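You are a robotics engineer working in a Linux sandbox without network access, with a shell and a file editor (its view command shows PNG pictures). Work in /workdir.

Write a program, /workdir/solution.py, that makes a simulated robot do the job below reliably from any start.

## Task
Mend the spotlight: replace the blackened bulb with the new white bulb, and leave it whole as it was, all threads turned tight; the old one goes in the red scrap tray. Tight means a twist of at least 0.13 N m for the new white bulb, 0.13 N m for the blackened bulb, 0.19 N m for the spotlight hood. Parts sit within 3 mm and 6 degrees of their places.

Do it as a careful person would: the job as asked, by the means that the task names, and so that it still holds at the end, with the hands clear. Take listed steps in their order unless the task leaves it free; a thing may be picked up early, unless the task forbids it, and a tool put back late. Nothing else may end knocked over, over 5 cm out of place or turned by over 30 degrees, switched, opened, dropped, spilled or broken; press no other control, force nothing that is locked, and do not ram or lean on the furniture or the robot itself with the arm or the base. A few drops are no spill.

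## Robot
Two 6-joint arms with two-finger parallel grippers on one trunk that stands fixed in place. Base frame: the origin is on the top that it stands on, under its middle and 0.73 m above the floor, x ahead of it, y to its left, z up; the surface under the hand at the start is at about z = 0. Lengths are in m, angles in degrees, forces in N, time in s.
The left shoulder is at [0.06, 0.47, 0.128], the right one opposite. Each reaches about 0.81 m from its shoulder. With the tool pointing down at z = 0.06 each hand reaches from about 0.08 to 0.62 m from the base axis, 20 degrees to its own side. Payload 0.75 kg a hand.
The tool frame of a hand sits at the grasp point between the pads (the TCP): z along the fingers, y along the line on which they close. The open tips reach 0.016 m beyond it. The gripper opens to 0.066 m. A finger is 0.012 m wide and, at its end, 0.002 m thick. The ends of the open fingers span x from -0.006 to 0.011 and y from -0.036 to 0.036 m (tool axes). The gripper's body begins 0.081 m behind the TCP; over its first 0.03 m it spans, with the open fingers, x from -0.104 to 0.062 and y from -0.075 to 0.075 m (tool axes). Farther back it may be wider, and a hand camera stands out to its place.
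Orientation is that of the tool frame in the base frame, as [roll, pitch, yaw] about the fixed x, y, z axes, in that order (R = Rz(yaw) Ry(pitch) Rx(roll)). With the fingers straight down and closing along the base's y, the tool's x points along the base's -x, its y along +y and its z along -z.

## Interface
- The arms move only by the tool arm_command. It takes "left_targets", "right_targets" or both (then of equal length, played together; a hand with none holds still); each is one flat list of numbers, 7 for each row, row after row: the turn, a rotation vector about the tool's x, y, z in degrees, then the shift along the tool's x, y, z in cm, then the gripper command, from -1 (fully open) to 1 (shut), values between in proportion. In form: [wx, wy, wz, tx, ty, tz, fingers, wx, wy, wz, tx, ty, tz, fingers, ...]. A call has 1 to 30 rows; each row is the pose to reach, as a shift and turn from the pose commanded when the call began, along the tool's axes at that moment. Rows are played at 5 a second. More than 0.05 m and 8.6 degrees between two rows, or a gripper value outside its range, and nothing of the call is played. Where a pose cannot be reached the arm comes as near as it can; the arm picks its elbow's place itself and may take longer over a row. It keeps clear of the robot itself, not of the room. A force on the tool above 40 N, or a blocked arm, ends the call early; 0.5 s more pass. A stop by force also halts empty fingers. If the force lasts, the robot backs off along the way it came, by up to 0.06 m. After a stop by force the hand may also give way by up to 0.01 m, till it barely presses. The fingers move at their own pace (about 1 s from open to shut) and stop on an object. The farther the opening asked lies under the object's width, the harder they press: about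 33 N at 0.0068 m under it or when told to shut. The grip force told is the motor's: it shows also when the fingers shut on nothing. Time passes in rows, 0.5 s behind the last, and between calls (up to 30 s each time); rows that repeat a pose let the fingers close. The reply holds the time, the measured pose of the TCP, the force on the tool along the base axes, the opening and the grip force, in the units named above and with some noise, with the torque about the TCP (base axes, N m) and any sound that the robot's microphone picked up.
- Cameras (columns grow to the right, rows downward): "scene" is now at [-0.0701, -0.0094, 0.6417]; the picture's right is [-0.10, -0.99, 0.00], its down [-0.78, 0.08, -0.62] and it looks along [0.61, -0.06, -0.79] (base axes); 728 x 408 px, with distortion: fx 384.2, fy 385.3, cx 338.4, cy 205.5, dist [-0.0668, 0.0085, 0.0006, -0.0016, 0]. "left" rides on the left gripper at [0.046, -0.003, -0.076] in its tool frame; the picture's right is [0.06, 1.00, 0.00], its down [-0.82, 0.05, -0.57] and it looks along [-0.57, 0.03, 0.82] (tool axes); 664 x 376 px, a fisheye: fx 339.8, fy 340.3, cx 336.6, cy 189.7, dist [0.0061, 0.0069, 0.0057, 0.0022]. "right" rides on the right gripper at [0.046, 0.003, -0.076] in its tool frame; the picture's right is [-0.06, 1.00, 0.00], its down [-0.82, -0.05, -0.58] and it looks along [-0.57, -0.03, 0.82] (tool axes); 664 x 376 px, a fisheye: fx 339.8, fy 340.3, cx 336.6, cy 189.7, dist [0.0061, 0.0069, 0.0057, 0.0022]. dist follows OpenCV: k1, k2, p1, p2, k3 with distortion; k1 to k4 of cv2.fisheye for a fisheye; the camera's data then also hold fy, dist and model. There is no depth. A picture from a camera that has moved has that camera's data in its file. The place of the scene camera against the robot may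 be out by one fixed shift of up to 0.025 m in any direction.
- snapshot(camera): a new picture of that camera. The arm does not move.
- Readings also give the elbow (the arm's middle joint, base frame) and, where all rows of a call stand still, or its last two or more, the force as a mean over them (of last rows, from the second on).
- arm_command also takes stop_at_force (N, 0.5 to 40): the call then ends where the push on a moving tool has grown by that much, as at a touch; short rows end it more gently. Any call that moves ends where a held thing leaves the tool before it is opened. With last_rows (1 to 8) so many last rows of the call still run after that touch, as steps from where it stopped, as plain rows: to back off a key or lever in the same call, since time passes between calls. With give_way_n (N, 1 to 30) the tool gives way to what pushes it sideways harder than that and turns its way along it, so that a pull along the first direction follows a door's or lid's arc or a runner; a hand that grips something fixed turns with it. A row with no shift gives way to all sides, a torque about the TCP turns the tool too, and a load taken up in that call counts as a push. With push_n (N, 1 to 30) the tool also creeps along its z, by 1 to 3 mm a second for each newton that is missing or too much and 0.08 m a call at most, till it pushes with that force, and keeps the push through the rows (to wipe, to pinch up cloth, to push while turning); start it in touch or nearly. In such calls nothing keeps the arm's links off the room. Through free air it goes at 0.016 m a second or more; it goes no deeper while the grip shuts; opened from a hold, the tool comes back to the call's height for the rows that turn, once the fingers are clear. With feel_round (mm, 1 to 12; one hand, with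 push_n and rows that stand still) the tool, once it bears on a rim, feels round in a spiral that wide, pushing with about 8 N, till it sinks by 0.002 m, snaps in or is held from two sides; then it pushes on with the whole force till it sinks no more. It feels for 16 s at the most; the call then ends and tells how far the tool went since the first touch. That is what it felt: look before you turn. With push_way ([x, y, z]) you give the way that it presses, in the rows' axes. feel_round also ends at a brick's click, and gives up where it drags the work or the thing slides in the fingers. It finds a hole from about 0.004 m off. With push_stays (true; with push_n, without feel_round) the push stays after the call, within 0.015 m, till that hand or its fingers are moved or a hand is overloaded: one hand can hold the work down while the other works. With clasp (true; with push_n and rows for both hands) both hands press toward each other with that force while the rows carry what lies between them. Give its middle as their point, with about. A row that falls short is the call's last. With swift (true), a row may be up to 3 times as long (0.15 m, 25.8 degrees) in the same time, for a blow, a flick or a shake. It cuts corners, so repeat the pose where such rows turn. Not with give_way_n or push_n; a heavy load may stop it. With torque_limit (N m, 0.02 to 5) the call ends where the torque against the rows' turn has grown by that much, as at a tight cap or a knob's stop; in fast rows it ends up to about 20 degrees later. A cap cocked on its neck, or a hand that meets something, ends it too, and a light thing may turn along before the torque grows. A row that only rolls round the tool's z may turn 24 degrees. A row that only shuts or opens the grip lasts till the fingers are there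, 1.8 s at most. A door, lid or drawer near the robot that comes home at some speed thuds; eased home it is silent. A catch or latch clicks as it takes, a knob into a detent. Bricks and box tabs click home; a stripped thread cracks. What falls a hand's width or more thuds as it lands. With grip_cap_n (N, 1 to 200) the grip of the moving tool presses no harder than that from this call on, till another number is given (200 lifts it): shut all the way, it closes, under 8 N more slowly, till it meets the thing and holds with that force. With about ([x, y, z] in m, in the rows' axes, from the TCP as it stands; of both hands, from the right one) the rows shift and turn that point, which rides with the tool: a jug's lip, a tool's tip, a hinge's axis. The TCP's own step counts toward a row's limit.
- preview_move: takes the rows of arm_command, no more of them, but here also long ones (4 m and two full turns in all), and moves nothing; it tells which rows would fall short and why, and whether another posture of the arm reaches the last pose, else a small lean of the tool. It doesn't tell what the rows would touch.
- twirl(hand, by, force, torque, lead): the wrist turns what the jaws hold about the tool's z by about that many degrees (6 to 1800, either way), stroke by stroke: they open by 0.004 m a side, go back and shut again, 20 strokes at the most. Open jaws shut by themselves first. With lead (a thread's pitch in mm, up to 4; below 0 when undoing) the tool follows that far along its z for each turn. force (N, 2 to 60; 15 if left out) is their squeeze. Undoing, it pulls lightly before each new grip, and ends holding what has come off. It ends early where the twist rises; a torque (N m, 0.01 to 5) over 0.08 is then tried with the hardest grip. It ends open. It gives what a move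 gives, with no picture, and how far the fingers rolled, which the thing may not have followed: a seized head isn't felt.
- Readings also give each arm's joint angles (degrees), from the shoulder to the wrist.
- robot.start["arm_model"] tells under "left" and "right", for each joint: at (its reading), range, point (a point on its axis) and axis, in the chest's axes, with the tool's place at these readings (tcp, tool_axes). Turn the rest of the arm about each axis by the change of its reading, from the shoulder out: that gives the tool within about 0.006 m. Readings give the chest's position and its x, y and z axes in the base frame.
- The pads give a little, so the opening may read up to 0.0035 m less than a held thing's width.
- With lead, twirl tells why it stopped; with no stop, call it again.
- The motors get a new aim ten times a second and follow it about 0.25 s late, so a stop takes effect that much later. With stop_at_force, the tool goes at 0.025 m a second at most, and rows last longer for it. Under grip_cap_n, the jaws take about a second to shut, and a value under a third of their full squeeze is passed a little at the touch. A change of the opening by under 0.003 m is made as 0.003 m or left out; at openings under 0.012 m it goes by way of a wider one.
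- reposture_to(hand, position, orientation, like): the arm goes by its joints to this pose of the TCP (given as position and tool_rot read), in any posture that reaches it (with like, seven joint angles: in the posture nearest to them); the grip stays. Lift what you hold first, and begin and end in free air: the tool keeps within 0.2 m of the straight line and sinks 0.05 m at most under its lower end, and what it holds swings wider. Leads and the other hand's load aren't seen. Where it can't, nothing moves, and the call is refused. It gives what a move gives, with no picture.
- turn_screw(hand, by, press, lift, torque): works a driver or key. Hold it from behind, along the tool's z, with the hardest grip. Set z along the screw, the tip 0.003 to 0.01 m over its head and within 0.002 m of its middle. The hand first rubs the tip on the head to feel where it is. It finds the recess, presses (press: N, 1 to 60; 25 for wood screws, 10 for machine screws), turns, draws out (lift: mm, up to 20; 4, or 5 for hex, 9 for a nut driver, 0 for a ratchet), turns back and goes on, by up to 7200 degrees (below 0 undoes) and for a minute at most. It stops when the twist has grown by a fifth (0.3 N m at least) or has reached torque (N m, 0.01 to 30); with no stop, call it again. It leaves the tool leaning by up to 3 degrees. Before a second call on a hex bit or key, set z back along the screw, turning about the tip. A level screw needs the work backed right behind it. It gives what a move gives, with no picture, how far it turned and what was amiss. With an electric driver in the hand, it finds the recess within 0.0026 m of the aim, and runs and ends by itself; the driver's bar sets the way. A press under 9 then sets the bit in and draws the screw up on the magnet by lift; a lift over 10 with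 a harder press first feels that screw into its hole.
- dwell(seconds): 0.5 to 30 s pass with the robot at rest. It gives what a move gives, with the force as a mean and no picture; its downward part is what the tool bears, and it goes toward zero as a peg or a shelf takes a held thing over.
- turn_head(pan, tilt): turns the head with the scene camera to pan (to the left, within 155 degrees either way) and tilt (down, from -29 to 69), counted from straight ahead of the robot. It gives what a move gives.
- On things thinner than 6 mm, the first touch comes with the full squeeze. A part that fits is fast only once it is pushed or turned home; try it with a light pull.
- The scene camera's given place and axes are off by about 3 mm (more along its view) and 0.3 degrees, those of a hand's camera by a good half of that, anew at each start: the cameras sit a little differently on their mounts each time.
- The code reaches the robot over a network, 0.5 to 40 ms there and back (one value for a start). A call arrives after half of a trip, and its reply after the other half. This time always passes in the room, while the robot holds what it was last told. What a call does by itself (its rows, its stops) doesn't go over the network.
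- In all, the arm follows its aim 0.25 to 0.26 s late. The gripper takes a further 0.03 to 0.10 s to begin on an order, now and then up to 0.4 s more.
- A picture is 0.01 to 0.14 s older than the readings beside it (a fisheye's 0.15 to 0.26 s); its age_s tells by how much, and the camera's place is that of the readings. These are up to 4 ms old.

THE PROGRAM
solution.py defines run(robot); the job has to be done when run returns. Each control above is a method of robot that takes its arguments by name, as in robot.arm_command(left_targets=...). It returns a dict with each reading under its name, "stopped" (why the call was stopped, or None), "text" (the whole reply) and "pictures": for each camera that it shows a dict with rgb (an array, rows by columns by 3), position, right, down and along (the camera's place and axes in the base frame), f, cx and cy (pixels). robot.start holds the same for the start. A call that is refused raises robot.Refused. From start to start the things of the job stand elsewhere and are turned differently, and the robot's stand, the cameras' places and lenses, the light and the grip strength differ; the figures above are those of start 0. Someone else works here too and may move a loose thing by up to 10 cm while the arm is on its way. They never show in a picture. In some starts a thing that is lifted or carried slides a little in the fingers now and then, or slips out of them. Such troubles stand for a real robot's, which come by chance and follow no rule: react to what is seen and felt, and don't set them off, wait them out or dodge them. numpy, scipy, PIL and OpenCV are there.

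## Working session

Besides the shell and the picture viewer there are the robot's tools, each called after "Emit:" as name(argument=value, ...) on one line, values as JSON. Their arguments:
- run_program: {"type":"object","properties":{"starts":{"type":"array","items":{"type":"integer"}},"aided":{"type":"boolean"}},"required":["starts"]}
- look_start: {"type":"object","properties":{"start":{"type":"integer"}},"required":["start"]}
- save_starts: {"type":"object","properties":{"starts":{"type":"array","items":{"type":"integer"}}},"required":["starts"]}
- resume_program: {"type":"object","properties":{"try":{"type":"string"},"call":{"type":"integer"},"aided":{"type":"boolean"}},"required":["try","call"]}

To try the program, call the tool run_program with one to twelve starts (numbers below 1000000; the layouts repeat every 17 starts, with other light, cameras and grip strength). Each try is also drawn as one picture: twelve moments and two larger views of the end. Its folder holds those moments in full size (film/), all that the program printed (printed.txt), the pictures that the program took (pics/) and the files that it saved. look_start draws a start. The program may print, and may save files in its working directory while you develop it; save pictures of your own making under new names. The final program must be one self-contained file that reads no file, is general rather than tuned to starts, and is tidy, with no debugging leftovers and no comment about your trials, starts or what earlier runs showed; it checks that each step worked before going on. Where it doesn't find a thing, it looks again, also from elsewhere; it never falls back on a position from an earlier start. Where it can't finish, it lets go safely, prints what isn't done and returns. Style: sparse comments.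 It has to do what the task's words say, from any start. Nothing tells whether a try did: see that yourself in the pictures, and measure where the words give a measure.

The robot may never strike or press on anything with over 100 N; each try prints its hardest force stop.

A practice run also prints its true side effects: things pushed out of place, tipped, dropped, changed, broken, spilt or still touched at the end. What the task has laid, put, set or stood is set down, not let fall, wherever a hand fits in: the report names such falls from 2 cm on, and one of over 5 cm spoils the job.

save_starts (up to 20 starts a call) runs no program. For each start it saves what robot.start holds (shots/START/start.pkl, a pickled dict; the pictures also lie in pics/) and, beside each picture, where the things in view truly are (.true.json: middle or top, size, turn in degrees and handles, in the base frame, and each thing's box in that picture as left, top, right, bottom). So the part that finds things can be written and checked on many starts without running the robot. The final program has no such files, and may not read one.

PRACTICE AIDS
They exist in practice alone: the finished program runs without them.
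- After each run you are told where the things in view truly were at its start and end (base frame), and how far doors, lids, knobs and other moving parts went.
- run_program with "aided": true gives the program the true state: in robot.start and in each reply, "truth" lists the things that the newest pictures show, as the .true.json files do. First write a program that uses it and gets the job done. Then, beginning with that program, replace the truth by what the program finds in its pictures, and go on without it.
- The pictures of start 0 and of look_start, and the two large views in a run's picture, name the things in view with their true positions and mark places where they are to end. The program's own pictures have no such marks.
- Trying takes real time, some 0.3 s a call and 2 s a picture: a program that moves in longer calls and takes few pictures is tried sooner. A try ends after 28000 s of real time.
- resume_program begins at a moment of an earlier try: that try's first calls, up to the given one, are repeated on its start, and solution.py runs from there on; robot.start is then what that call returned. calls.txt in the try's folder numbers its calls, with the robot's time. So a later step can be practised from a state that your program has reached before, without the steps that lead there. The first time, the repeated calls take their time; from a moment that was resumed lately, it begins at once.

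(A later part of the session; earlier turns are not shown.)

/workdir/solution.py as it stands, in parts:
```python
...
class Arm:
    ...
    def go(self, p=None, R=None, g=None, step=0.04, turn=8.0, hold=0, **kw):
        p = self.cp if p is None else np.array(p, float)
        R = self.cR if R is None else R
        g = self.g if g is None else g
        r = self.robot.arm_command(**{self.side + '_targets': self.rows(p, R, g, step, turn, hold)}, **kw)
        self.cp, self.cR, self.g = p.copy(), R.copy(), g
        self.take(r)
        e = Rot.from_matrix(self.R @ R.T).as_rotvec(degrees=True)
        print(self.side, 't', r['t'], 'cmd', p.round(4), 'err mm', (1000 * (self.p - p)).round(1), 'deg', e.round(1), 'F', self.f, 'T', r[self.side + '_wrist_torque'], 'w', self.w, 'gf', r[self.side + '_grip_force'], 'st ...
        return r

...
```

```bash
cd /workdir; cut -c1-330 runs/003_start0/printed.txt | head -120; ls runs/003_start0 runs/003_start0/pics; cut -c1-200 runs/003_start0/calls.txt | head
```

```text
left t 1.9 cmd [0.3  0.35 0.28] err mm [ 2.4 -0.4 -0.7] deg [-0.3 -0.   0. ] F [ 3.  -1.2  0.6] T [-0.03, -0.11, -0.02] w 0.066 gf 0.1 stop None []
t: 1.9
left_position: [0.3024, 0.3496, 0.2793]
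left_tool_rot: [-179.7, 0.0, -180.0]
left_wrist_force: [3.0, -1.2, 0.6]
left_wrist_torque: [-0.03, -0.11, -0.02]
left_gripper_width: 0.066
left_grip_force: 0.1
left_joint angles: [26.2, -16.1, 0.0, 97.3, 0.3, 98.8, 26.2]
left_elbow: [0.036, 0.4821, 0.4329]
right_position: [0.3133, -0.1617, 0.2404]
right_tool_rot: [-179.3, -0.6, -179.8]
right_wrist_force: [-0.7, -0.3, 0.1]
right_wrist_torque: [-0.02, 0.0, -0.01]
right_gripper_width: 0.066
right_grip_force: 0.1
right_joint angles: [50.6, 8.4, 0.0, 77.0, 0.0, 95.5, 50.3]
right_elbow: [0.1251, -0.3901, 0.416]
left joints allow a turn about the tool's z of: [200.0, -140.0]
chest position: [0.0002, 0.0, 0.1281]
chest axes: [[1.0, 0.0, 0.0], [0.0, 1.0, 0.0], [0.0, 0.0, 1.0]]
head pan, tilt: [-6.0, 52.0]
dict_keys(['stopped', 'text', 't', 'left_position', 'left_tool_rot', 'left_wrist_force', 'left_wrist_torque', 'left_gripper_width', 'left_grip_force', 'left_joint angles', 'left_elbow', 'right_position', 'right_tool_rot', 'right_wrist_force', 'right_wrist_torque', 'right_gripper_width', 'right_grip_force', 'right_joint angles', 
right t 3.4 cmd [ 0.3  -0.35  0.28] err mm [ 1.4  0.8 -1.8] deg [ 0.1  0.1 -0. ] F [3.5 1.3 1.2] T [0.08, -0.07, -0.02] w 0.066 gf 0.0 stop None []
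t: 4.6
left_position: [0.3015, 0.3499, 0.2791]
left_tool_rot: [-179.7, -0.2, 180.0]
left_wrist_force: [2.1, -0.9, 0.8]
left_wrist_torque: [0.0, -0.09, 0.03]
left_gripper_width: 0.066
left_grip_force: 0.1
left_joint angles: [26.2, -16.2, 0.0, 97.4, 0.4, 98.9, 26.1]
left_elbow: [0.036, 0.4821, 0.4329]
right_position: [0.301, -0.3494, 0.2779]
right_tool_rot: [179.9, -0.1, -179.9]
right_wrist_force: [3.0, 0.8, 0.8]
right_wrist_torque: [0.01, -0.07, -0.01]
right_gripper_width: 0.066
right_grip_force: 0.0
right_joint angles: [26.5, -16.2, 0.0, 97.6, 0.2, 98.8, 26.4]
right_elbow: [0.0359, -0.4819, 0.4329]
chest position: [0.0002, 0.0, 0.1281]
chest axes: [[1.0, 0.0, 0.0], [0.0, 1.0, 0.0], [0.0, 0.0, 1.0]]
head pan, tilt: [0.1, 40.0] dict_keys([])
taken dict_keys(['scene']) dict_keys(['stopped', 'text', 'taken', 'truth', 'pictures'])
[{'name': 'swivel spotlight', 'centre': [0.333, -0.043, 0.034], 'size': [0.16, 0.19, 0.068], 'yaw': -86.0, 'tilt': 0, 'foot_top_z': [0.0, 0.068]}, {'name': 'frosted lens', 'centre': [0.288, -0.046, 0.099], 'size': [0.049, 0.049, 0.017], 'yaw': -86.0, 'tilt': 0, 'foot_top_z': [0.09, 0.107]}, {'name': 'new white bulb', 'centre': [
right t 6.9 cmd [ 0.46 -0.13  0.26] err mm [-2.4 -1.6  0.1] deg [-0.   0.1  0.3] F [-3.2 -3.5 -2. ] T [0.08, -0.04, 0.02] w 0.066 gf 0.2 stop None []
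right t 8.4 cmd [ 0.42 -0.13  0.17] err mm [-0.6  1.5 -9.9] deg [-0.9  0.7  0.1] F [3.2 4.  0.3] T [-0.01, 0.05, -0.02] w 0.066 gf 0.1 stop None []
right t 9.9 cmd [ 0.46 -0.03  0.26] err mm [ -9.3 -24.6 -19.1] deg [ 0.1 -0.  -0.1] F [-0.8 -1.5  0.1] T [0.08, -0.03, -0.01] w 0.066 gf 0.2 stop None []
right t 11.6 cmd [ 0.42 -0.03  0.17] err mm [ -8.5 -23.  -33.1] deg [-1.   0.8  0.1] F [4.  5.4 0.9] T [-0.02, 0.05, 0.0] w 0.066 gf 0.1 stop None []
right t 12.6 cmd [0.46 0.07 0.26] err mm [-31.8 -78.3 -71.2] deg [-0.3  0.2  0.1] F [-1.9 -3.4 -1.2] T [0.02, 0.06, 0.0] w 0.066 gf 0.2 stop None []
right t 14.2 cmd [0.42 0.07 0.17] err mm [-32.1 -78.4 -82.1] deg [-1.2  0.7  0.1] F [ 4.3  6.5 -0.5] T [-0.1, 0.06, -0.04] w 0.066 gf 0.0 stop None []
right t 15.4 cmd [0.46 0.14 0.26] err mm [ -53.1 -115.4 -113.8] deg [-0.4 -0.   0.1] F [-1.8 -3.6 -0.8] T [0.05, -0.03, 0.06] w 0.066 gf 0.0 stop None []
right t 16.9 cmd [0.42 0.14 0.17] err mm [ -51.4 -113.5 -126.6] deg [-1.2  0.5  0.1] F [3.9 6.5 0.1] T [-0.09, 0.08, -0.02] w 0.066 gf 0.0 stop None []
right t 19.0 cmd [ 0.3   -0.046  0.2  ] err mm [ -49.3 -108.  -117.5] deg [ 0.4 -0.7 -1.7] F [ 9.  13.9 -4.9] T [-0.1, -0.14, -0.31] w 0.066 gf 0.0 stop None []
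right t 20.1 cmd [ 0.288 -0.046  0.18 ] err mm [ -48.1 -107.5 -108.2] deg [ 1.5 -1.2 -1.3] F [1.9 8.7 2.8] T [0.07, -0.07, -0.16] w 0.066 gf 0.4 stop None []
right t 21.3 cmd [ 0.288 -0.046  0.15 ] err mm [ -52.2 -107.9 -109.3] deg [ 1.1 -0.8 -0.2] F [-0.5  5.1  2.6] T [0.06, 0.03, -0.02] w 0.066 gf 0.2 stop None []
right t 22.4 cmd [ 0.288 -0.046  0.135] err mm [ -51.4 -106.6  -96.3] deg [ 1.8 -1.2  0.7] F [ -7.  -10.6  36. ] T [0.55, -0.01, 0.12] w 0.066 gf 0.0 stop None []
right t 23.7 cmd [ 0.288 -0.046  0.2  ] err mm [ -55.6 -112.1 -123.3] deg [-0.6  0.3  0.5] F [ 0.   4.3 -3.7] T [0.05, -0.02, -0.02] w 0.066 gf 0.0 stop None []
right t 26.7 cmd [ 0.288 -0.13   0.11 ] err mm [-46.7 -87.2 -78.9] deg [ -4.3   2.4 -11.9] F [0.6 0.4 2.5] T [0.1, -0.12, 0.02] w 0.066 gf 0.1 stop stopped in row 13 (right hand): the force on the tool passed its limit at 43 N (the readings are from after the stop); the commanded pose is now the measured one []
right t 27.7 cmd [ 0.288 -0.1    0.07 ] err mm [ -43.4 -113.9  -39.7] deg [  0.4   0.7 -11.7] F [-0.3 -2.6  5.1] T [-0.04, 0.14, 0.19] w 0.066 gf 0.0 stop stopped in row 2 (right hand): the force on the tool passed its limit at 62 N (the readings are from after the stop); the commanded pose is now the measured one []
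right t 28.9 cmd [ 0.288 -0.13   0.15 ] err mm [ -51.  -115.6  -43.5] deg [  0.2   1.6 -12.1] F [ 0.3  0.5 -1.7] T [0.04, -0.03, -0.06] w 0.066 gf 0.0 stop None []
right t 32.4 cmd [ 0.183 -0.178  0.1  ] err mm [-56.7 -94.4 -37.5] deg [  0.2   0.6 -11.9] F [ 0.6 -2.1 -1.1] T [0.07, -0.04, 0.03] w 0.066 gf 0.0 stop None []
right t 33.5 cmd [ 0.173 -0.178  0.07 ] err mm [-55.7 -88.5 -34.6] deg [  0.6   0.4 -12.1] F [ 0.7 -0.1  1.5] T [-0.1, -0.03, 0.02] w 0.066 gf 0.0 stop None []
[{'name': 'swivel spotlight', 'centre': [0.276, -0.131, 0.034], 'size': [0.16, 0.19, 0.068], 'yaw': -55.0, 'tilt': 0, 'foot_top_z': [0.0, 0.068]}, {'name': 'frosted lens', 'centre': [0.24, -0.157, 0.099], 'size': [0.049, 0.049, 0.017], 'yaw': -56.0, 'tilt': 0, 'foot_top_z': [0.09, 0.107]}, {'name': 'new white bulb', 'centre': [0
right t 35.2 cmd [ 0.173 -0.178  0.2  ] err mm [-56.  -92.3 -42.6] deg [ -0.5   1.  -12.1] F [-0.3  0.5 -2.4] T [0.08, 0.01, -0.02] w 0.066 gf 0.1 stop None []
runs/003_start0:
calls.txt
film
film.png
pics
printed.txt
solution.py

runs/003_start0/pics:
000_left.json
000_left.png
000_right.json
000_right.png
000_scene.json
000_scene.png
004_scene.json
004_scene.png
006_right.json
006_right.png
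008_right.json
008_right.png
011_right.json
011_right.png
013_right.json
013_right.png
015_right.json
015_right.png
017_right.json
017_right.png
020_right.json
020_right.png
022_right.json
022_right.png
025_right.json
025_right.png
028_right.json
028_right.png
030_right.json
030_right.png
034_right.json
034_right.png
036_right.json
036_right.png
040_right.json
040_right.png
042_right.json
042_right.png
1 1.9 s arm_command
2 3.4 s arm_command
3 4.6 s turn_head
4 4.6 s snapshot
5 6.9 s arm_command
6 6.9 s snapshot
7 8.4 s arm_command
8 8.4 s snapshot
9 9.9 s arm_command
10 9.9 s snapshot
```

View /workdir/runs/003_start0/film.png

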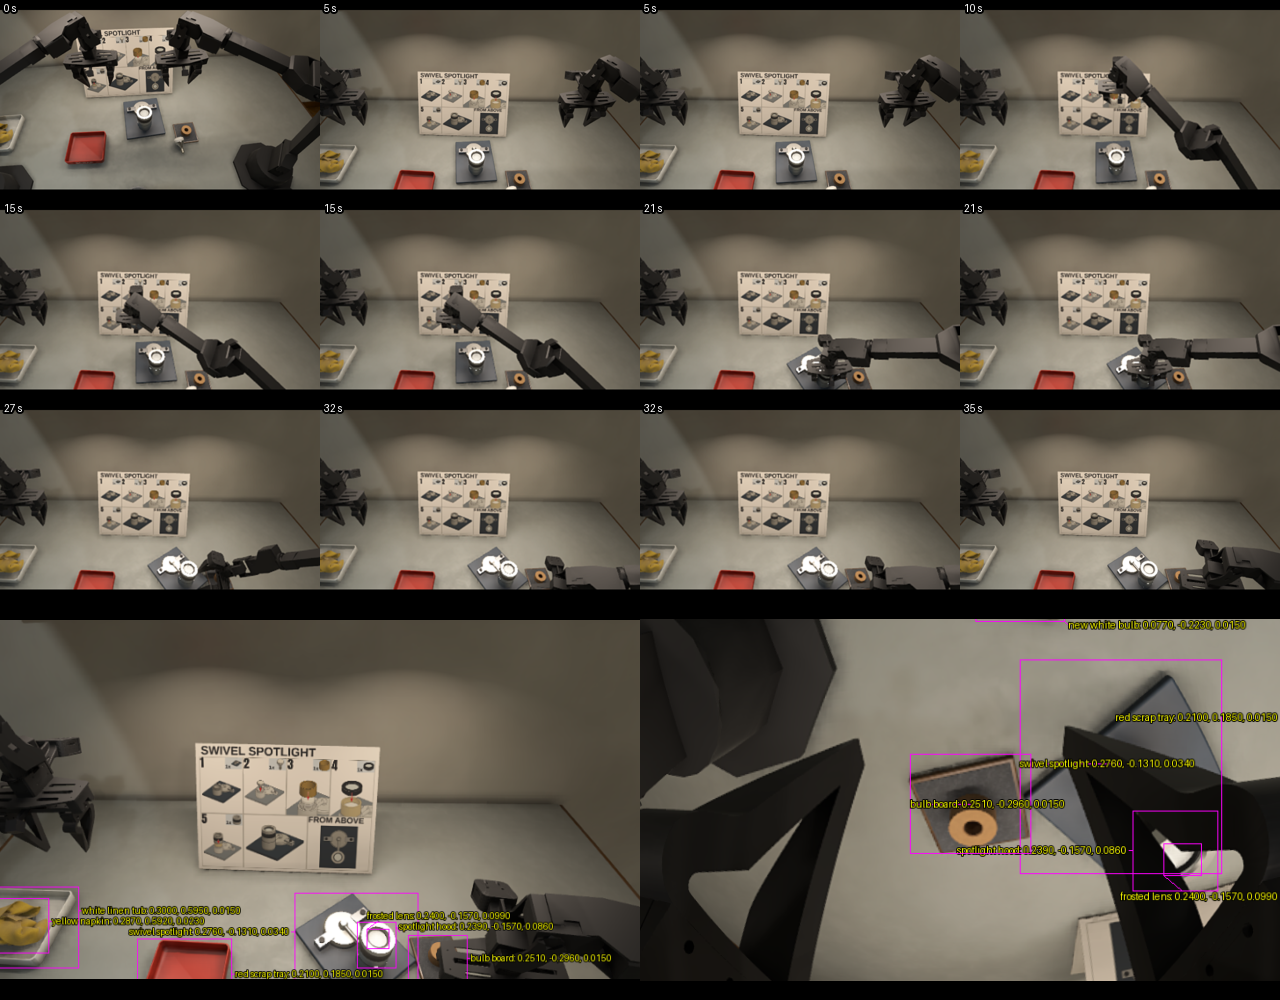

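```bash
cd /workdir; python3 -c "
from PIL import Image
W=Image.new('RGB',(664*2,376*2+560))
for i,n in enumerate(['006','011','015','020']):
    W.paste(Image.open(f'runs/003_start0/pics/{n}_right.png').rotate(180),((i%2)*664,(i//2)*376))
W.paste(Image.open('runs/003_start0/pics/004_scene.png').crop((215,135,440,295)).resize((788,560),Image.LANCZOS),(0,752))
W.save('pics/a.png')
"
```

```text
(no output)
```

View /workdir/pics/a.png

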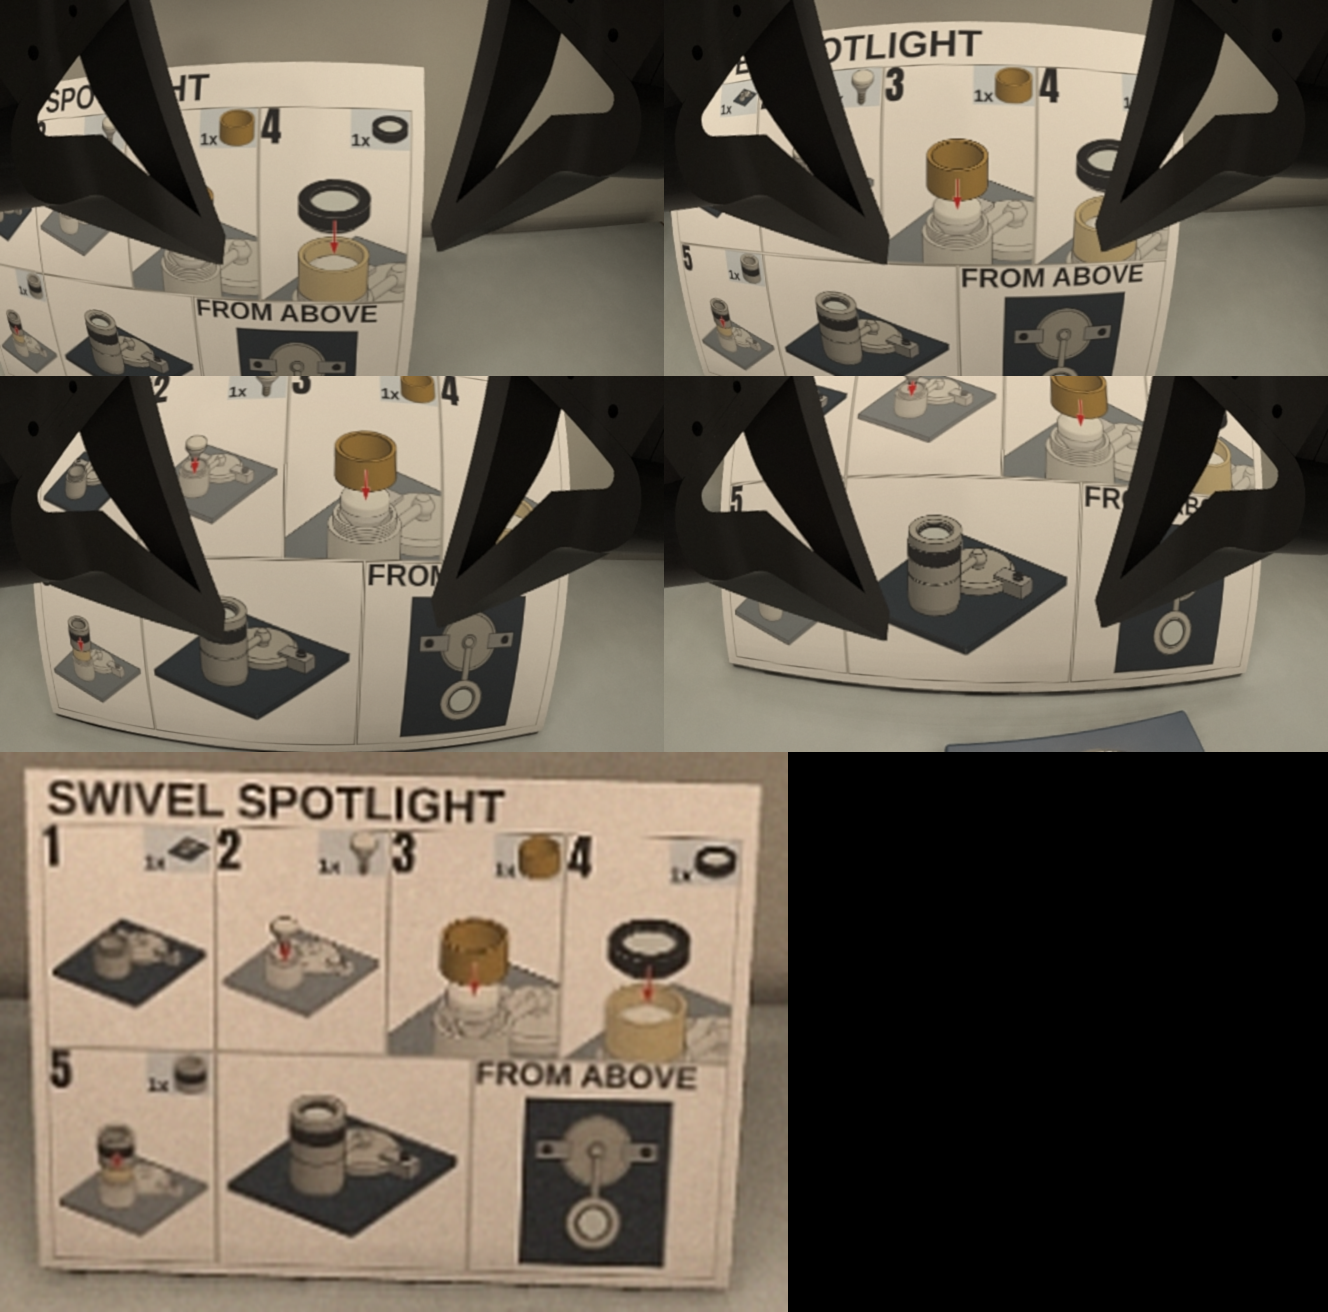

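```bash
cd /workdir
python3 -c "
import pickle,numpy as np
np.set_printoptions(precision=4,suppress=True,linewidth=150)
from scipy.spatial.transform import Rotation as Rot
for s in (0,4,9):
  d=pickle.load(open(f'shots/{s}/start.pkl','rb'))
  for side in ('left','right'):
    m=d['arm_model'][side]
    P=np.array(m['point']);A=np.array(m['axis']);q=np.array(m['at'])
    R=np.eye(3);t=np.zeros(3)
    print(s,side)
    for i in range(7):
        if i==2: continue
        print('  ',R@P[i]+t,R@A[i])
        Ri=Rot.from_rotvec(-A[i]/np.linalg.norm(A[i])*q[i],degrees=True).as_matrix()
        t=R@(P[i]-Ri@P[i])+t;R=R@Ri
    print('  tcp',R@m['tcp']+t,(R@np.array(m['tool_axes']).T).T.ravel())
"; which gcc g++ cc; python3 -c "import mujoco" ; pip list 2>/dev/null | head -50
```

```text
0 left
   [ 0.06   0.47  -0.048] [ 0.  0. -1.]
   [0.06 0.47 0.  ] [-0.0001  1.      0.    ]
   [0.1196 0.47   0.3   ] [-0.0001  1.      0.    ]
   [0.1196 0.47   0.5001] [-0.  0. -1.]
   [0.1196 0.47   0.6   ] [-0.0001  1.      0.    ]
   [0.1195 0.47   0.7047] [ 0.  0. -1.]
  tcp [0.1195 0.47   0.7997] [ 1.     -0.0007  0.0008  0.0008  1.     -0.     -0.0008 -0.      1.    ]
0 right
   [ 0.06  -0.47  -0.048] [0. 0. 1.]
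   [ 0.06 -0.47 -0.  ] [-0.  1.  0.]
   [ 0.1196 -0.47    0.3   ] [-0.  1.  0.]
   [ 0.1195 -0.47    0.4999] [0.0001 0.     1.    ]
   [ 0.1195 -0.47    0.5999] [-0.      1.0001 -0.    ]
   [ 0.1195 -0.47    0.7047] [-0.     -0.0001  1.    ]
  tcp [ 0.1194 -0.4699  0.7997] [ 1.      0.0008  0.0008 -0.0008  1.      0.     -0.0008 -0.0001  1.    ]
4 left
   [ 0.06   0.47  -0.048] [ 0.  0. -1.]
   [0.06 0.47 0.  ] [-0.  1.  0.]
   [0.1195 0.47   0.3   ] [-0.  1. -0.]
   [0.1195 0.47   0.5001] [-0.0002 -0.     -1.    ]
   [0.1195 0.47   0.6   ] [-0.0001  1.      0.    ]
   [0.1195 0.47   0.7048] [-0.0002  0.0001 -1.    ]
  tcp [0.1194 0.47   0.7998] [ 1.     -0.0007  0.0006  0.0007  1.      0.0001 -0.0006 -0.0001  1.0001]
4 right
   [ 0.06  -0.47  -0.048] [0. 0. 1.]
   [ 0.06 -0.47  0.  ] [0.0001 1.     0.    ]
   [ 0.1196 -0.47    0.3   ] [ 0.0001  1.     -0.    ]
   [ 0.1196 -0.47    0.5001] [-0. -0.  1.]
   [ 0.1195 -0.47    0.6001] [ 0.0002  1.     -0.    ]
   [ 0.1196 -0.47    0.7049] [-0.0001  0.      1.    ]
  tcp [ 0.1195 -0.47    0.7999] [ 1.      0.0005  0.0009 -0.0005  1.     -0.0001 -0.0009  0.      1.    ]
9 left
   [ 0.06   0.47  -0.048] [ 0.  0. -1.]
   [0.06 0.47 0.  ] [0. 1. 0.]
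   [0.1195 0.47   0.3   ] [ 0.  1. -0.]
   [0.1195 0.4699 0.5001] [-0.0001 -0.0001 -1.    ]
   [0.1196 0.47   0.6001] [-0.0001  1.     -0.    ]
   [0.1197 0.47   0.7048] [-0.0001 -0.     -1.    ]
  tcp [0.1196 0.47   0.7998] [ 1.     -0.0007  0.0007  0.0007  1.     -0.     -0.0007  0.      1.    ]
9 right
   [ 0.06  -0.47  -0.048] [0. 0. 1.]
   [ 0.06 -0.47 -0.  ] [-0.  1.  0.]
   [ 0.1195 -0.47    0.3   ] [-0.  1. -0.]
   [ 0.1195 -0.47    0.5   ] [ 0.0001 -0.      1.    ]
   [ 0.1195 -0.47    0.6   ] [-0.0001  1.      0.    ]
   [ 0.1194 -0.4701  0.7048] [-0.  0.  1.]
  tcp [ 0.1194 -0.47    0.7997] [ 1.      0.0009  0.0009 -0.0008  1.      0.     -0.0008 -0.      1.    ]which: no gcc in (/usr/local/sbin:/usr/local/bin:/usr/sbin:/usr/bin:/sbin:/bin)
which: no g++ in (/usr/local/sbin:/usr/local/bin:/usr/sbin:/usr/bin:/sbin:/bin)
which: no cc in (/usr/local/sbin:/usr/local/bin:/usr/sbin:/usr/bin:/sbin:/bin)
```

```bash
cd /workdir; cat > dev/base.py <<'EOF'
import numpy as np
import cv2
from scipy.spatial.transform import Rotation as Rot

X, Y, Z = np.eye(3)


def rpy(a):
    return Rot.from_euler('xyz', a, degrees=True).as_matrix()


def rotv(v):
    return cv2.Rodrigues(np.radians(np.asarray(v, float)))[0]


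def logr(R):
    return Rot.from_matrix(R).as_rotvec(degrees=True)


def down(yaw=0.0):
    return rotv([0, 0, yaw]) @ np.diag([-1.0, 1.0, -1.0])


class Chain:
    """Kinematics of one arm, in its six moving joints."""

    def __init__(self, model, chest):
        use = [i for i, a in enumerate(model['axis']) if np.linalg.norm(a) > 0.5]
        self.use = use
        self.at = np.array(model['at'])[use]
        self.range = np.array(model['range'])[use]
        self.point = np.array(model['point'])[use] + chest
        self.axis = np.array(model['axis'])[use]
        self.axis /= np.linalg.norm(self.axis, axis=1)[:, None]
        self.tcp = np.array(model['tcp']) + chest
        self.tool = Rot.from_matrix(np.array(model['tool_axes']).T).as_matrix()

    def fk(self, q):
        R, t = np.eye(3), np.zeros(3)
        points, axes = [], []
        for p, a, d in zip(self.point, self.axis, q - self.at):
            points.append(R @ p + t)
            axes.append(R @ a)
            turn = rotv(a * d)
            t = t + R @ (p - turn @ p)
            R = R @ turn
        p = R @ self.tcp + t
        points, axes = np.array(points), np.array(axes)
        return p, R @ self.tool, np.vstack([np.cross(axes, p - points).T, axes.T]), points

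    def ik(self, p, R, q):
        q = np.array(q, float)
        for _ in range(40):
            p1, R1, J, _ = self.fk(q)
            e = np.r_[p - p1, np.radians(logr(R @ R1.T))]
            if np.abs(e).max() < 1e-5:
                return q
            d = np.degrees(np.linalg.solve(J.T @ J + 1e-6 * np.eye(6), J.T @ e))
            q += d / max(1, np.abs(d).max() / 20)
        return None
EOF
cat > dev/rec.py <<'EOF'

import pickle


class Rec:
    def __init__(self, robot):
        self._r = robot
        self.start = robot.start
        self.Refused = robot.Refused
        self._log = []
        self._add('start', {}, robot.start)

    def _add(self, name, kw, r):
        r = dict(r)
        r['pictures'] = {c: {k: v for k, v in p.items() if k != 'rgb'} for c, p in r.get('pictures', {}).items()}
        self._log.append((name, kw, r))

    def note(self, tag, **kw):
        self._log[-1][2].setdefault('notes', []).append((tag, kw))

    def save(self):
        pickle.dump(self._log, open('log.pkl', 'wb'))

    def __getattr__(self, name):
        f = getattr(self._r, name)

        def call(**kw):
            r = f(**kw)
            self._add(name, kw, r)
            return r
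        return call


_main = run


def run(robot):
    rec = Rec(robot)
    try:
        _main(rec)
    finally:
        rec.save()
EOF
cat > dev/arm0.py <<'EOF'


class Arm:
    def __init__(self, robot, side):
        self.robot, self.side = robot, side
        self.chain = Chain(robot.start['arm_model'][side], np.array([0, 0, 0.128]))
        self.take(robot.start)
        self.cp, self.cR = self.p.copy(), self.R.copy()
        self.g = -1.0

    def take(self, r):
        s = self.side
        self.r = r
        self.p = np.array(r[s + '_position'])
        self.R = rpy(r[s + '_tool_rot'])
        self.f = np.array(r[s + '_wrist_force'])
        self.w = r[s + '_gripper_width']
        self.q = np.array(r[s + '_joint angles'])[self.chain.use]
        return r

    def show(self, r):
        e = logr(self.R @ self.cR.T)
        extra = [l for l in r['text'].split('\n') if not l.startswith(('t:', 'left_', 'right_', 'chest', 'head', 'left joints', 'right joints'))]
        print(len(self.robot._log) - 1, self.side[0], 't', r['t'], 'cmd', self.cp.round(4), 'err', (1000 * (self.p - self.cp)).round(1), e.round(1), 'F', self.f, 'T', r[self.side + '_wrist_torque'], 'w', self.w, 'gf', r[self.side + '_grip_force'], *extra)

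    def rows(self, p, R, g, step=0.04, turn=8.0, hold=0):
        d = self.cR.T @ (p - self.cp)
        w = logr(self.cR.T @ R)
        n = max(1, int(np.ceil(max(np.linalg.norm(d) / step, np.linalg.norm(w) / turn))))
        out = []
        for i in list(range(1, n + 1)) + [n] * hold:
            out += [*(w * i / n), *(100 * d * i / n), g]
        return [float(x) for x in out]

    def jump(self, p, R):
        r = self.take(self.robot.reposture_to(hand=self.side, position=list(map(float, p)), orientation=list(Rot.from_matrix(R).as_euler('xyz', degrees=True))))
        self.cp, self.cR = np.array(p), R
        self.show(r)

    def go(self, p=None, R=None, g=None, step=0.04, turn=8.0, hold=0, **kw):
        p = self.cp if p is None else np.array(p, float)
        R = self.cR if R is None else R
        g = self.g if g is None else g
        q = self.chain.ik(p, R, self.q)
        if q is None or (q < self.chain.range[:, 0] + 3).any() or (q > self.chain.range[:, 1] - 3).any() or q[2] < 25:
            print('UNREACHABLE', p, q)
            return None
        r = self.robot.arm_command(**{self.side + '_targets': self.rows(p, R, g, step, turn, hold)}, **kw)
        self.cp, self.cR, self.g = p.copy(), R.copy(), g
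        self.take(r)
        self.show(r)
        if r['stopped']:
            self.cp, self.cR = self.p.copy(), self.R.copy()
        return r
EOF
cat > dev/e2.py <<'EOF'

def run(robot):
    R = Arm(robot, 'right'); L = Arm(robot, 'left')
    T = {t['name']: t for t in robot.start['truth']}
    h = np.array(T['spotlight hood']['centre']) * [1, 1, 0]
    print(robot.preview_move(right_targets=[0, 0, 0, -60, 0, 0, -1]))
    L.go(hold=2)
    L.go([0.3, 0.35, 0.25], down(0))
    R.go([0.3, -0.35, 0.25], down(0))
    L.jump([0.3, 0.36, 0.25], down(0))
    R.jump([0.3, -0.36, 0.25], down(0))
    robot.turn_head(pan=0, tilt=62)
    robot.snapshot(camera='scene')
    for A, s in ((R, 1), (L, -1)):
        for dx, dy, z, yaw, tilt in [(-0.07, 0, 0.17, 0, 0), (-0.04, 0, 0.14, 0, 0), (0, 0, 0.145, 0, 0), (0, 0, 0.145, 45, 0), (0, 0, 0.145, 90, 0), (0, -0.05, 0.145, 90, 0),
                                     (0, -0.05, 0.145, 90, 25), (0.05, 0, 0.145, 170, 0), (0, 0, 0.145, 60, 0), (0, 0, 0.145, -60, 0), (0, 0, 0.145, 0, 0), (0, 0, 0.19, 0, 0)]:
            if A.go(h + [dx, s * dy, z], rotv([0, 0, s * yaw]) @ rotv([0, -tilt, 0]) @ down(0), hold=2):
                robot.snapshot(camera=A.side)
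        A.go([0.3, -0.35 * s, 0.25], down(0))
EOF
cat dev/base.py dev/arm0.py dev/e2.py dev/rec.py > solution.py
```

```text
(no output)
```

Emit:
run_program(starts=[0], aided=true)

```text
start 0: the program ran to its end; ended at 49 s after 42 calls; force stops 0; side effects: none; picture: runs/004_start0/film.png
truly, at the start (base frame, m): swivel spotlight middle [0.333, -0.043, 0.034], turned -86.0 degrees; frosted lens middle [0.288, -0.046, 0.099], turned -86.0 degrees; new white bulb middle [0.183, -0.178, 0.019], turned -165.0 degrees; spotlight hood middle [0.288, -0.046, 0.086], turned -86.0 degrees; dud tray top [0.21, 0.185, 0.004], turned -92.0 degrees; bulb board middle [0.242, -0.212, 0.015], turned -88.0 degrees; red scrap tray middle [0.21, 0.185, 0.015], turned -92.0 degrees; leaflet middle [0.56, 0.01, 0.133], turned -91.0 degrees
truly, at the end (base frame, m): swivel spotlight middle [0.333, -0.043, 0.034], turned -86.0 degrees; frosted lens middle [0.288, -0.046, 0.099], turned -86.0 degrees; new white bulb middle [0.183, -0.178, 0.019], turned -165.0 degrees; spotlight hood middle [0.288, -0.046, 0.086], turned -86.0 degrees; dud tray top [0.21, 0.185, 0.004], turned -92.0 degrees; bulb board middle [0.242, -0.212, 0.015], turned -88.0 degrees; red scrap tray middle [0.21, 0.185, 0.015], turned -92.0 degrees; yellow napkin middle [0.287, 0.592, 0.023], its own corners [[0.274, 0.602, 0.007], [0.323, 0.527, 0.005], [0.292, 0.556, 0.046], [0.3, 0.644, 0.005]], 15% lying open; white linen tub middle [0.3, 0.595, 0.015], turned -90.0 degrees; leaflet middle [0.56, 0.01, 0.133], turned -91.0 degrees
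  1.2 -0.2] F [2.3 4.  0.7] T [-0.05, 0.05, 0.0] w 0.066 gf 0.1
21 r t 19.8 cmd [ 0.288 -0.096  0.145] err [ -1.1  -0.7 -12.1] [-1.7  0.8  0.4] F [3.1 2.9 0.1] T [-0.1, 0.01, 0.02] w 0.066 gf 0.0
23 r t 22.9 cmd [ 0.338 -0.046  0.145] err [-1.4 -3.  -6.3] [-0.7  0.8 -0.3] F [-2.2 -2.9 -0.7] T [-0.02, 0.02, 0.01] w 0.066 gf 0.2
25 r t 26.6 cmd [ 0.288 -0.046  0.145] err [  1.1  -1.2 -16.1] [-1.8  0.9  0. ] F [1.7 5.1 0.9] T [-0.08, 0.01, 0.01] w 0.066 gf 0.0
27 r t 30.6 cmd [ 0.288 -0.046  0.145] err [ -1.3  -2.  -16.6] [-1.9  1.1  0.2] F [ 0.5  1.3 -0.5] T [-0.05, 0.0, 0.04] w 0.066 gf 0.1
29 r t 33.1 cmd [ 0.288 -0.046  0.145] err [ -1.2  -1.7 -16.1] [-1.8  1.   0. ] F [1.3 2.2 0.1] T [-0.08, 0.03, 0.01] w 0.066 gf 0.0
31 r t 34.4 cmd [ 0.288 -0.046  0.19 ] err [ -0.5  -0.3 -19.5] [-1.9  1.2  0.1] F [ 0.6 -0.3 -1.4] T [0.12, -0.05, 0.02] w 0.066 gf 0.2
33 r t 36.5 cmd [ 0.3  -0.35  0.25] err [ 2.4  2.2 -4.9] [-0.3  0.9 -0.1] F [3.4 0.8 1.8] T [0.08, 0.0, -0.02] w 0.066 gf 0.1
34 l t 39.6 cmd [ 0.218 -0.046  0.17 ] err [-2.  -0.1 -8. ] [ 0.9  0.4 -0.2] F [-2.4  6.2 -1.7] T [-0.09, -0.05, 0.01] w 0.066 gf 0.1
36 l t 41.0 cmd [ 0.248 -0.046  0.14 ] err [-0.4  0.2 -4.1] [0.6 0.3 0.2] F [ 0.6 -0.1  1.8] T [0.1, 0.08, -0.01] w 0.066 gf 0.1
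UNREACHABLE [ 0.288 -0.046  0.145] [6.61617869e+01 5.37507388e+01 1.93113607e+01 4.23233221e-02
 1.06957292e+02 6.61240806e+01]
UNREACHABLE [ 0.288 -0.046  0.145] [6.61665363e+01 5.37983777e+01 1.92177133e+01 1.73042386e-02
 1.07028032e+02 2.11215552e+01]
UNREACHABLE [ 0.288 -0.046  0.145] [ 6.61725970e+01  5.37912334e+01  1.92317044e+01 -1.86838836e-02
  1.07021749e+02 -2.38829063e+01]
38 l t 44.3 cmd [0.288 0.004 0.145] err [ -1.8  -0.3 -18.8] [2.1 0.9 0. ] F [ 2.3 -6.3  1.1] T [0.06, 0.02, -0.01] w 0.066 gf 0.1
40 l t 46.0 cmd [0.288 0.004 0.145] err [ -0.2   1.2 -17.7] [ 2.   0.9 -0. ] F [ 2.5 -3.9 -0.2] T [0.09, 0.06, -0.02] w 0.066 gf 0.0
UNREACHABLE [ 0.338 -0.046  0.145] None
UNREACHABLE [ 0.288 -0.046  0.145] [6.61685909e+01 5.38041262e+01 1.92063183e+01 5.49966005e-03
 1.07036905e+02 6.12015856e+00]
UNREACHABLE [ 0.288 -0.046  0.145] [6.61619707e+01 5.36505974e+01 1.95082653e+01 3.54049572e-02
 1.06816042e+02 1.26122176e+02]
UNREACHABLE [ 0.288 -0.046  0.145] [6.61617869e+01 5.37517216e+01 1.93093759e+01 4.23236138e-02
 1.06958295e+02 6.61240814e+01]
UNREACHABLE [ 0.288 -0.046  0.19 ] None
42 l t 49.0 cmd [0.3  0.35 0.25] err [-1.7 -1.8 -9.6] [ 0.6  1.4 -0.3] F [-0.2 -0.4 -1.6] T [-0.03, -0.11, 0.01] w 0.066 gf 0.0
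```

```bash
cd /workdir; cut -c1-400 runs/004_start0/printed.txt; ls runs/004_start0 runs/004_start0/pics | tr '\n' ' '
```

```text
{'stopped': None, 'text': 'right hand would fall short: row 1 (row 1: the arm is stretched; short by 0.44 m and 0.0 degrees; no clear posture reaches the last pose from here)', 'right hand would fall short': 'row 1 (row 1: the arm is stretched; short by 0.44 m and 0.0 degrees; no clear posture reaches the last pose from here)', 'truth': [{'name': 'swivel spotlight', 'centre': [0.333, -0.043, 0.034
2 l t 1.1 cmd [0.3371 0.1021 0.2396] err [0. 0. 0.] [0. 0. 0.] F [0.8 0.1 0.7] T [0.07, 0.04, -0.02] w 0.066 gf 0.0
3 l t 3.0 cmd [0.3  0.35 0.25] err [ 2.1 -1.6 -1.1] [-0.3  0.1  0.1] F [ 2.5 -1.1  1.2] T [-0.01, -0.12, 0.02] w 0.066 gf 0.0
4 r t 4.6 cmd [ 0.3  -0.35  0.25] err [3.8 0.  1. ] [0.2 0.  0.1] F [2.6 1.4 0.3] T [0.05, -0.11, -0.03] w 0.066 gf 0.0
5 l t 5.3 cmd [0.3  0.36 0.25] err [ 1.8 -1.6 -4.7] [ 0.   0.6 -0.1] F [ 2.6 -1.3  0.9] T [-0.02, -0.02, 0.01] w 0.066 gf 0.1
6 r t 6.0 cmd [ 0.3  -0.36  0.25] err [ 1.5  1.6 -5.1] [-0.3  1.1  0.2] F [2.9 1.2 0.6] T [0.02, -0.03, -0.03] w 0.066 gf 0.0
9 r t 9.9 cmd [ 0.218 -0.046  0.17 ] err [ 1.2 -2.7 -5.7] [-0.8  0.4  0.2] F [-1.1 -3.9 -1.5] T [0.02, -0.05, -0.02] w 0.066 gf 0.0
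11 r t 11.2 cmd [ 0.248 -0.046  0.14 ] err [ 0.1 -1.6 -2.4] [-0.3  0.3  0.1] F [0.5 0.  2. ] T [-0.06, 0.02, 0.04] w 0.066 gf 0.2
13 r t 12.5 cmd [ 0.288 -0.046  0.145] err [-0.7 -2.7 -7.7] [-0.8  0.6  0. ] F [-2.1 -4.1 -1.3] T [0.08, -0.04, -0.03] w 0.066 gf 0.0
15 r t 14.6 cmd [ 0.288 -0.046  0.145] err [-0.7 -2.6 -7.5] [-0.8  0.6 -0.2] F [-1.8 -2.8 -0.4] T [0.03, 0.01, -0.01] w 0.066 gf 0.1
17 r t 16.8 cmd [ 0.288 -0.046  0.145] err [-0.8 -2.5 -7.2] [-0.8  0.6 -0.3] F [-0.6 -2.9 -0.5] T [0.03, -0.01, -0.02] w 0.066 gf 0.0
19 r t 18.1 cmd [ 0.288 -0.096  0.145] err [ -1.   -2.7 -13. ] [-1.5  1.2 -0.2] F [2.3 4.  0.7] T [-0.05, 0.05, 0.0] w 0.066 gf 0.1
21 r t 19.8 cmd [ 0.288 -0.096  0.145] err [ -1.1  -0.7 -12.1] [-1.7  0.8  0.4] F [3.1 2.9 0.1] T [-0.1, 0.01, 0.02] w 0.066 gf 0.0
23 r t 22.9 cmd [ 0.338 -0.046  0.145] err [-1.4 -3.  -6.3] [-0.7  0.8 -0.3] F [-2.2 -2.9 -0.7] T [-0.02, 0.02, 0.01] w 0.066 gf 0.2
25 r t 26.6 cmd [ 0.288 -0.046  0.145] err [  1.1  -1.2 -16.1] [-1.8  0.9  0. ] F [1.7 5.1 0.9] T [-0.08, 0.01, 0.01] w 0.066 gf 0.0
27 r t 30.6 cmd [ 0.288 -0.046  0.145] err [ -1.3  -2.  -16.6] [-1.9  1.1  0.2] F [ 0.5  1.3 -0.5] T [-0.05, 0.0, 0.04] w 0.066 gf 0.1
29 r t 33.1 cmd [ 0.288 -0.046  0.145] err [ -1.2  -1.7 -16.1] [-1.8  1.   0. ] F [1.3 2.2 0.1] T [-0.08, 0.03, 0.01] w 0.066 gf 0.0
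31 r t 34.4 cmd [ 0.288 -0.046  0.19 ] err [ -0.5  -0.3 -19.5] [-1.9  1.2  0.1] F [ 0.6 -0.3 -1.4] T [0.12, -0.05, 0.02] w 0.066 gf 0.2
33 r t 36.5 cmd [ 0.3  -0.35  0.25] err [ 2.4  2.2 -4.9] [-0.3  0.9 -0.1] F [3.4 0.8 1.8] T [0.08, 0.0, -0.02] w 0.066 gf 0.1
34 l t 39.6 cmd [ 0.218 -0.046  0.17 ] err [-2.  -0.1 -8. ] [ 0.9  0.4 -0.2] F [-2.4  6.2 -1.7] T [-0.09, -0.05, 0.01] w 0.066 gf 0.1
36 l t 41.0 cmd [ 0.248 -0.046  0.14 ] err [-0.4  0.2 -4.1] [0.6 0.3 0.2] F [ 0.6 -0.1  1.8] T [0.1, 0.08, -0.01] w 0.066 gf 0.1
UNREACHABLE [ 0.288 -0.046  0.145] [6.61617869e+01 5.37507388e+01 1.93113607e+01 4.23233221e-02
 1.06957292e+02 6.61240806e+01]
UNREACHABLE [ 0.288 -0.046  0.145] [6.61665363e+01 5.37983777e+01 1.92177133e+01 1.73042386e-02
 1.07028032e+02 2.11215552e+01]
UNREACHABLE [ 0.288 -0.046  0.145] [ 6.61725970e+01  5.37912334e+01  1.92317044e+01 -1.86838836e-02
  1.07021749e+02 -2.38829063e+01]
38 l t 44.3 cmd [0.288 0.004 0.145] err [ -1.8  -0.3 -18.8] [2.1 0.9 0. ] F [ 2.3 -6.3  1.1] T [0.06, 0.02, -0.01] w 0.066 gf 0.1
40 l t 46.0 cmd [0.288 0.004 0.145] err [ -0.2   1.2 -17.7] [ 2.   0.9 -0. ] F [ 2.5 -3.9 -0.2] T [0.09, 0.06, -0.02] w 0.066 gf 0.0
UNREACHABLE [ 0.338 -0.046  0.145] None
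UNREACHABLE [ 0.288 -0.046  0.145] [6.61685909e+01 5.38041262e+01 1.92063183e+01 5.49966005e-03
 1.07036905e+02 6.12015856e+00]
UNREACHABLE [ 0.288 -0.046  0.145] [6.61619707e+01 5.36505974e+01 1.95082653e+01 3.54049572e-02
 1.06816042e+02 1.26122176e+02]
UNREACHABLE [ 0.288 -0.046  0.145] [6.61617869e+01 5.37517216e+01 1.93093759e+01 4.23236138e-02
 1.06958295e+02 6.61240814e+01]
UNREACHABLE [ 0.288 -0.046  0.19 ] None
42 l t 49.0 cmd [0.3  0.35 0.25] err [-1.7 -1.8 -9.6] [ 0.6  1.4 -0.3] F [-0.2 -0.4 -1.6] T [-0.03, -0.11, 0.01] w 0.066 gf 0.0
runs/004_start0: calls.txt film film.png log.pkl pics printed.txt solution.py  runs/004_start0/pics: 000_left.json 000_left.png 000_right.json 000_right.png 000_scene.json 000_scene.png 009_scene.json 009_scene.png 011_right.json 011_right.png 013_right.json 013_right.png 016_right.json 016_right.png 018_right.json 018_right.png 020_right.json 020_right.png 023_right.json 023_right.png 025_right.json 025_right.png 027_right.json 027_right.png 030_right.json 030_right.png 032_right.json 032_right.png 035_right.json 035_right.png 037_right.json 037_right.png 041_left.json 041_left.png 043_left.json 043_left.png 045_left.json 045_left.png 048_left.json 048_left.png 
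```

```bash
cd /workdir; cat > dev/mont.py <<'EOF'
import sys,glob
from PIL import Image, ImageDraw
def mont(files,out='/workdir/pics/a.png',cols=2,crop=None,scale=1):
    ims=[]
    for f in files:
        im=Image.open(f).convert('RGB') if isinstance(f,str) else Image.fromarray(f)
        if crop: im=im.crop(crop)
        if scale!=1: im=im.resize((int(im.width*scale),int(im.height*scale)),Image.LANCZOS)
        if isinstance(f,str): ImageDraw.Draw(im).text((3,3),f.split('/')[-1],fill=(0,255,0))
        ims.append(im)
    w=max(i.width for i in ims);h=max(i.height for i in ims)
    W=Image.new('RGB',(w*min(cols,len(ims)),h*((len(ims)+cols-1)//cols)))
    for i,im in enumerate(ims): W.paste(im,((i%cols)*w,(i//cols)*h))
    W.save(out)
if __name__=='__main__':
    a=sys.argv[1:]; kw={}
    while a and '=' in a[0]:
        k,v=a.pop(0).split('='); kw[k]=eval(v)
    mont(a,**kw)
EOF
python3 dev/mont.py runs/004_start0/pics/0{11,13,16,18,25,27,32,43}_*.png
```

```text
(no output)
```

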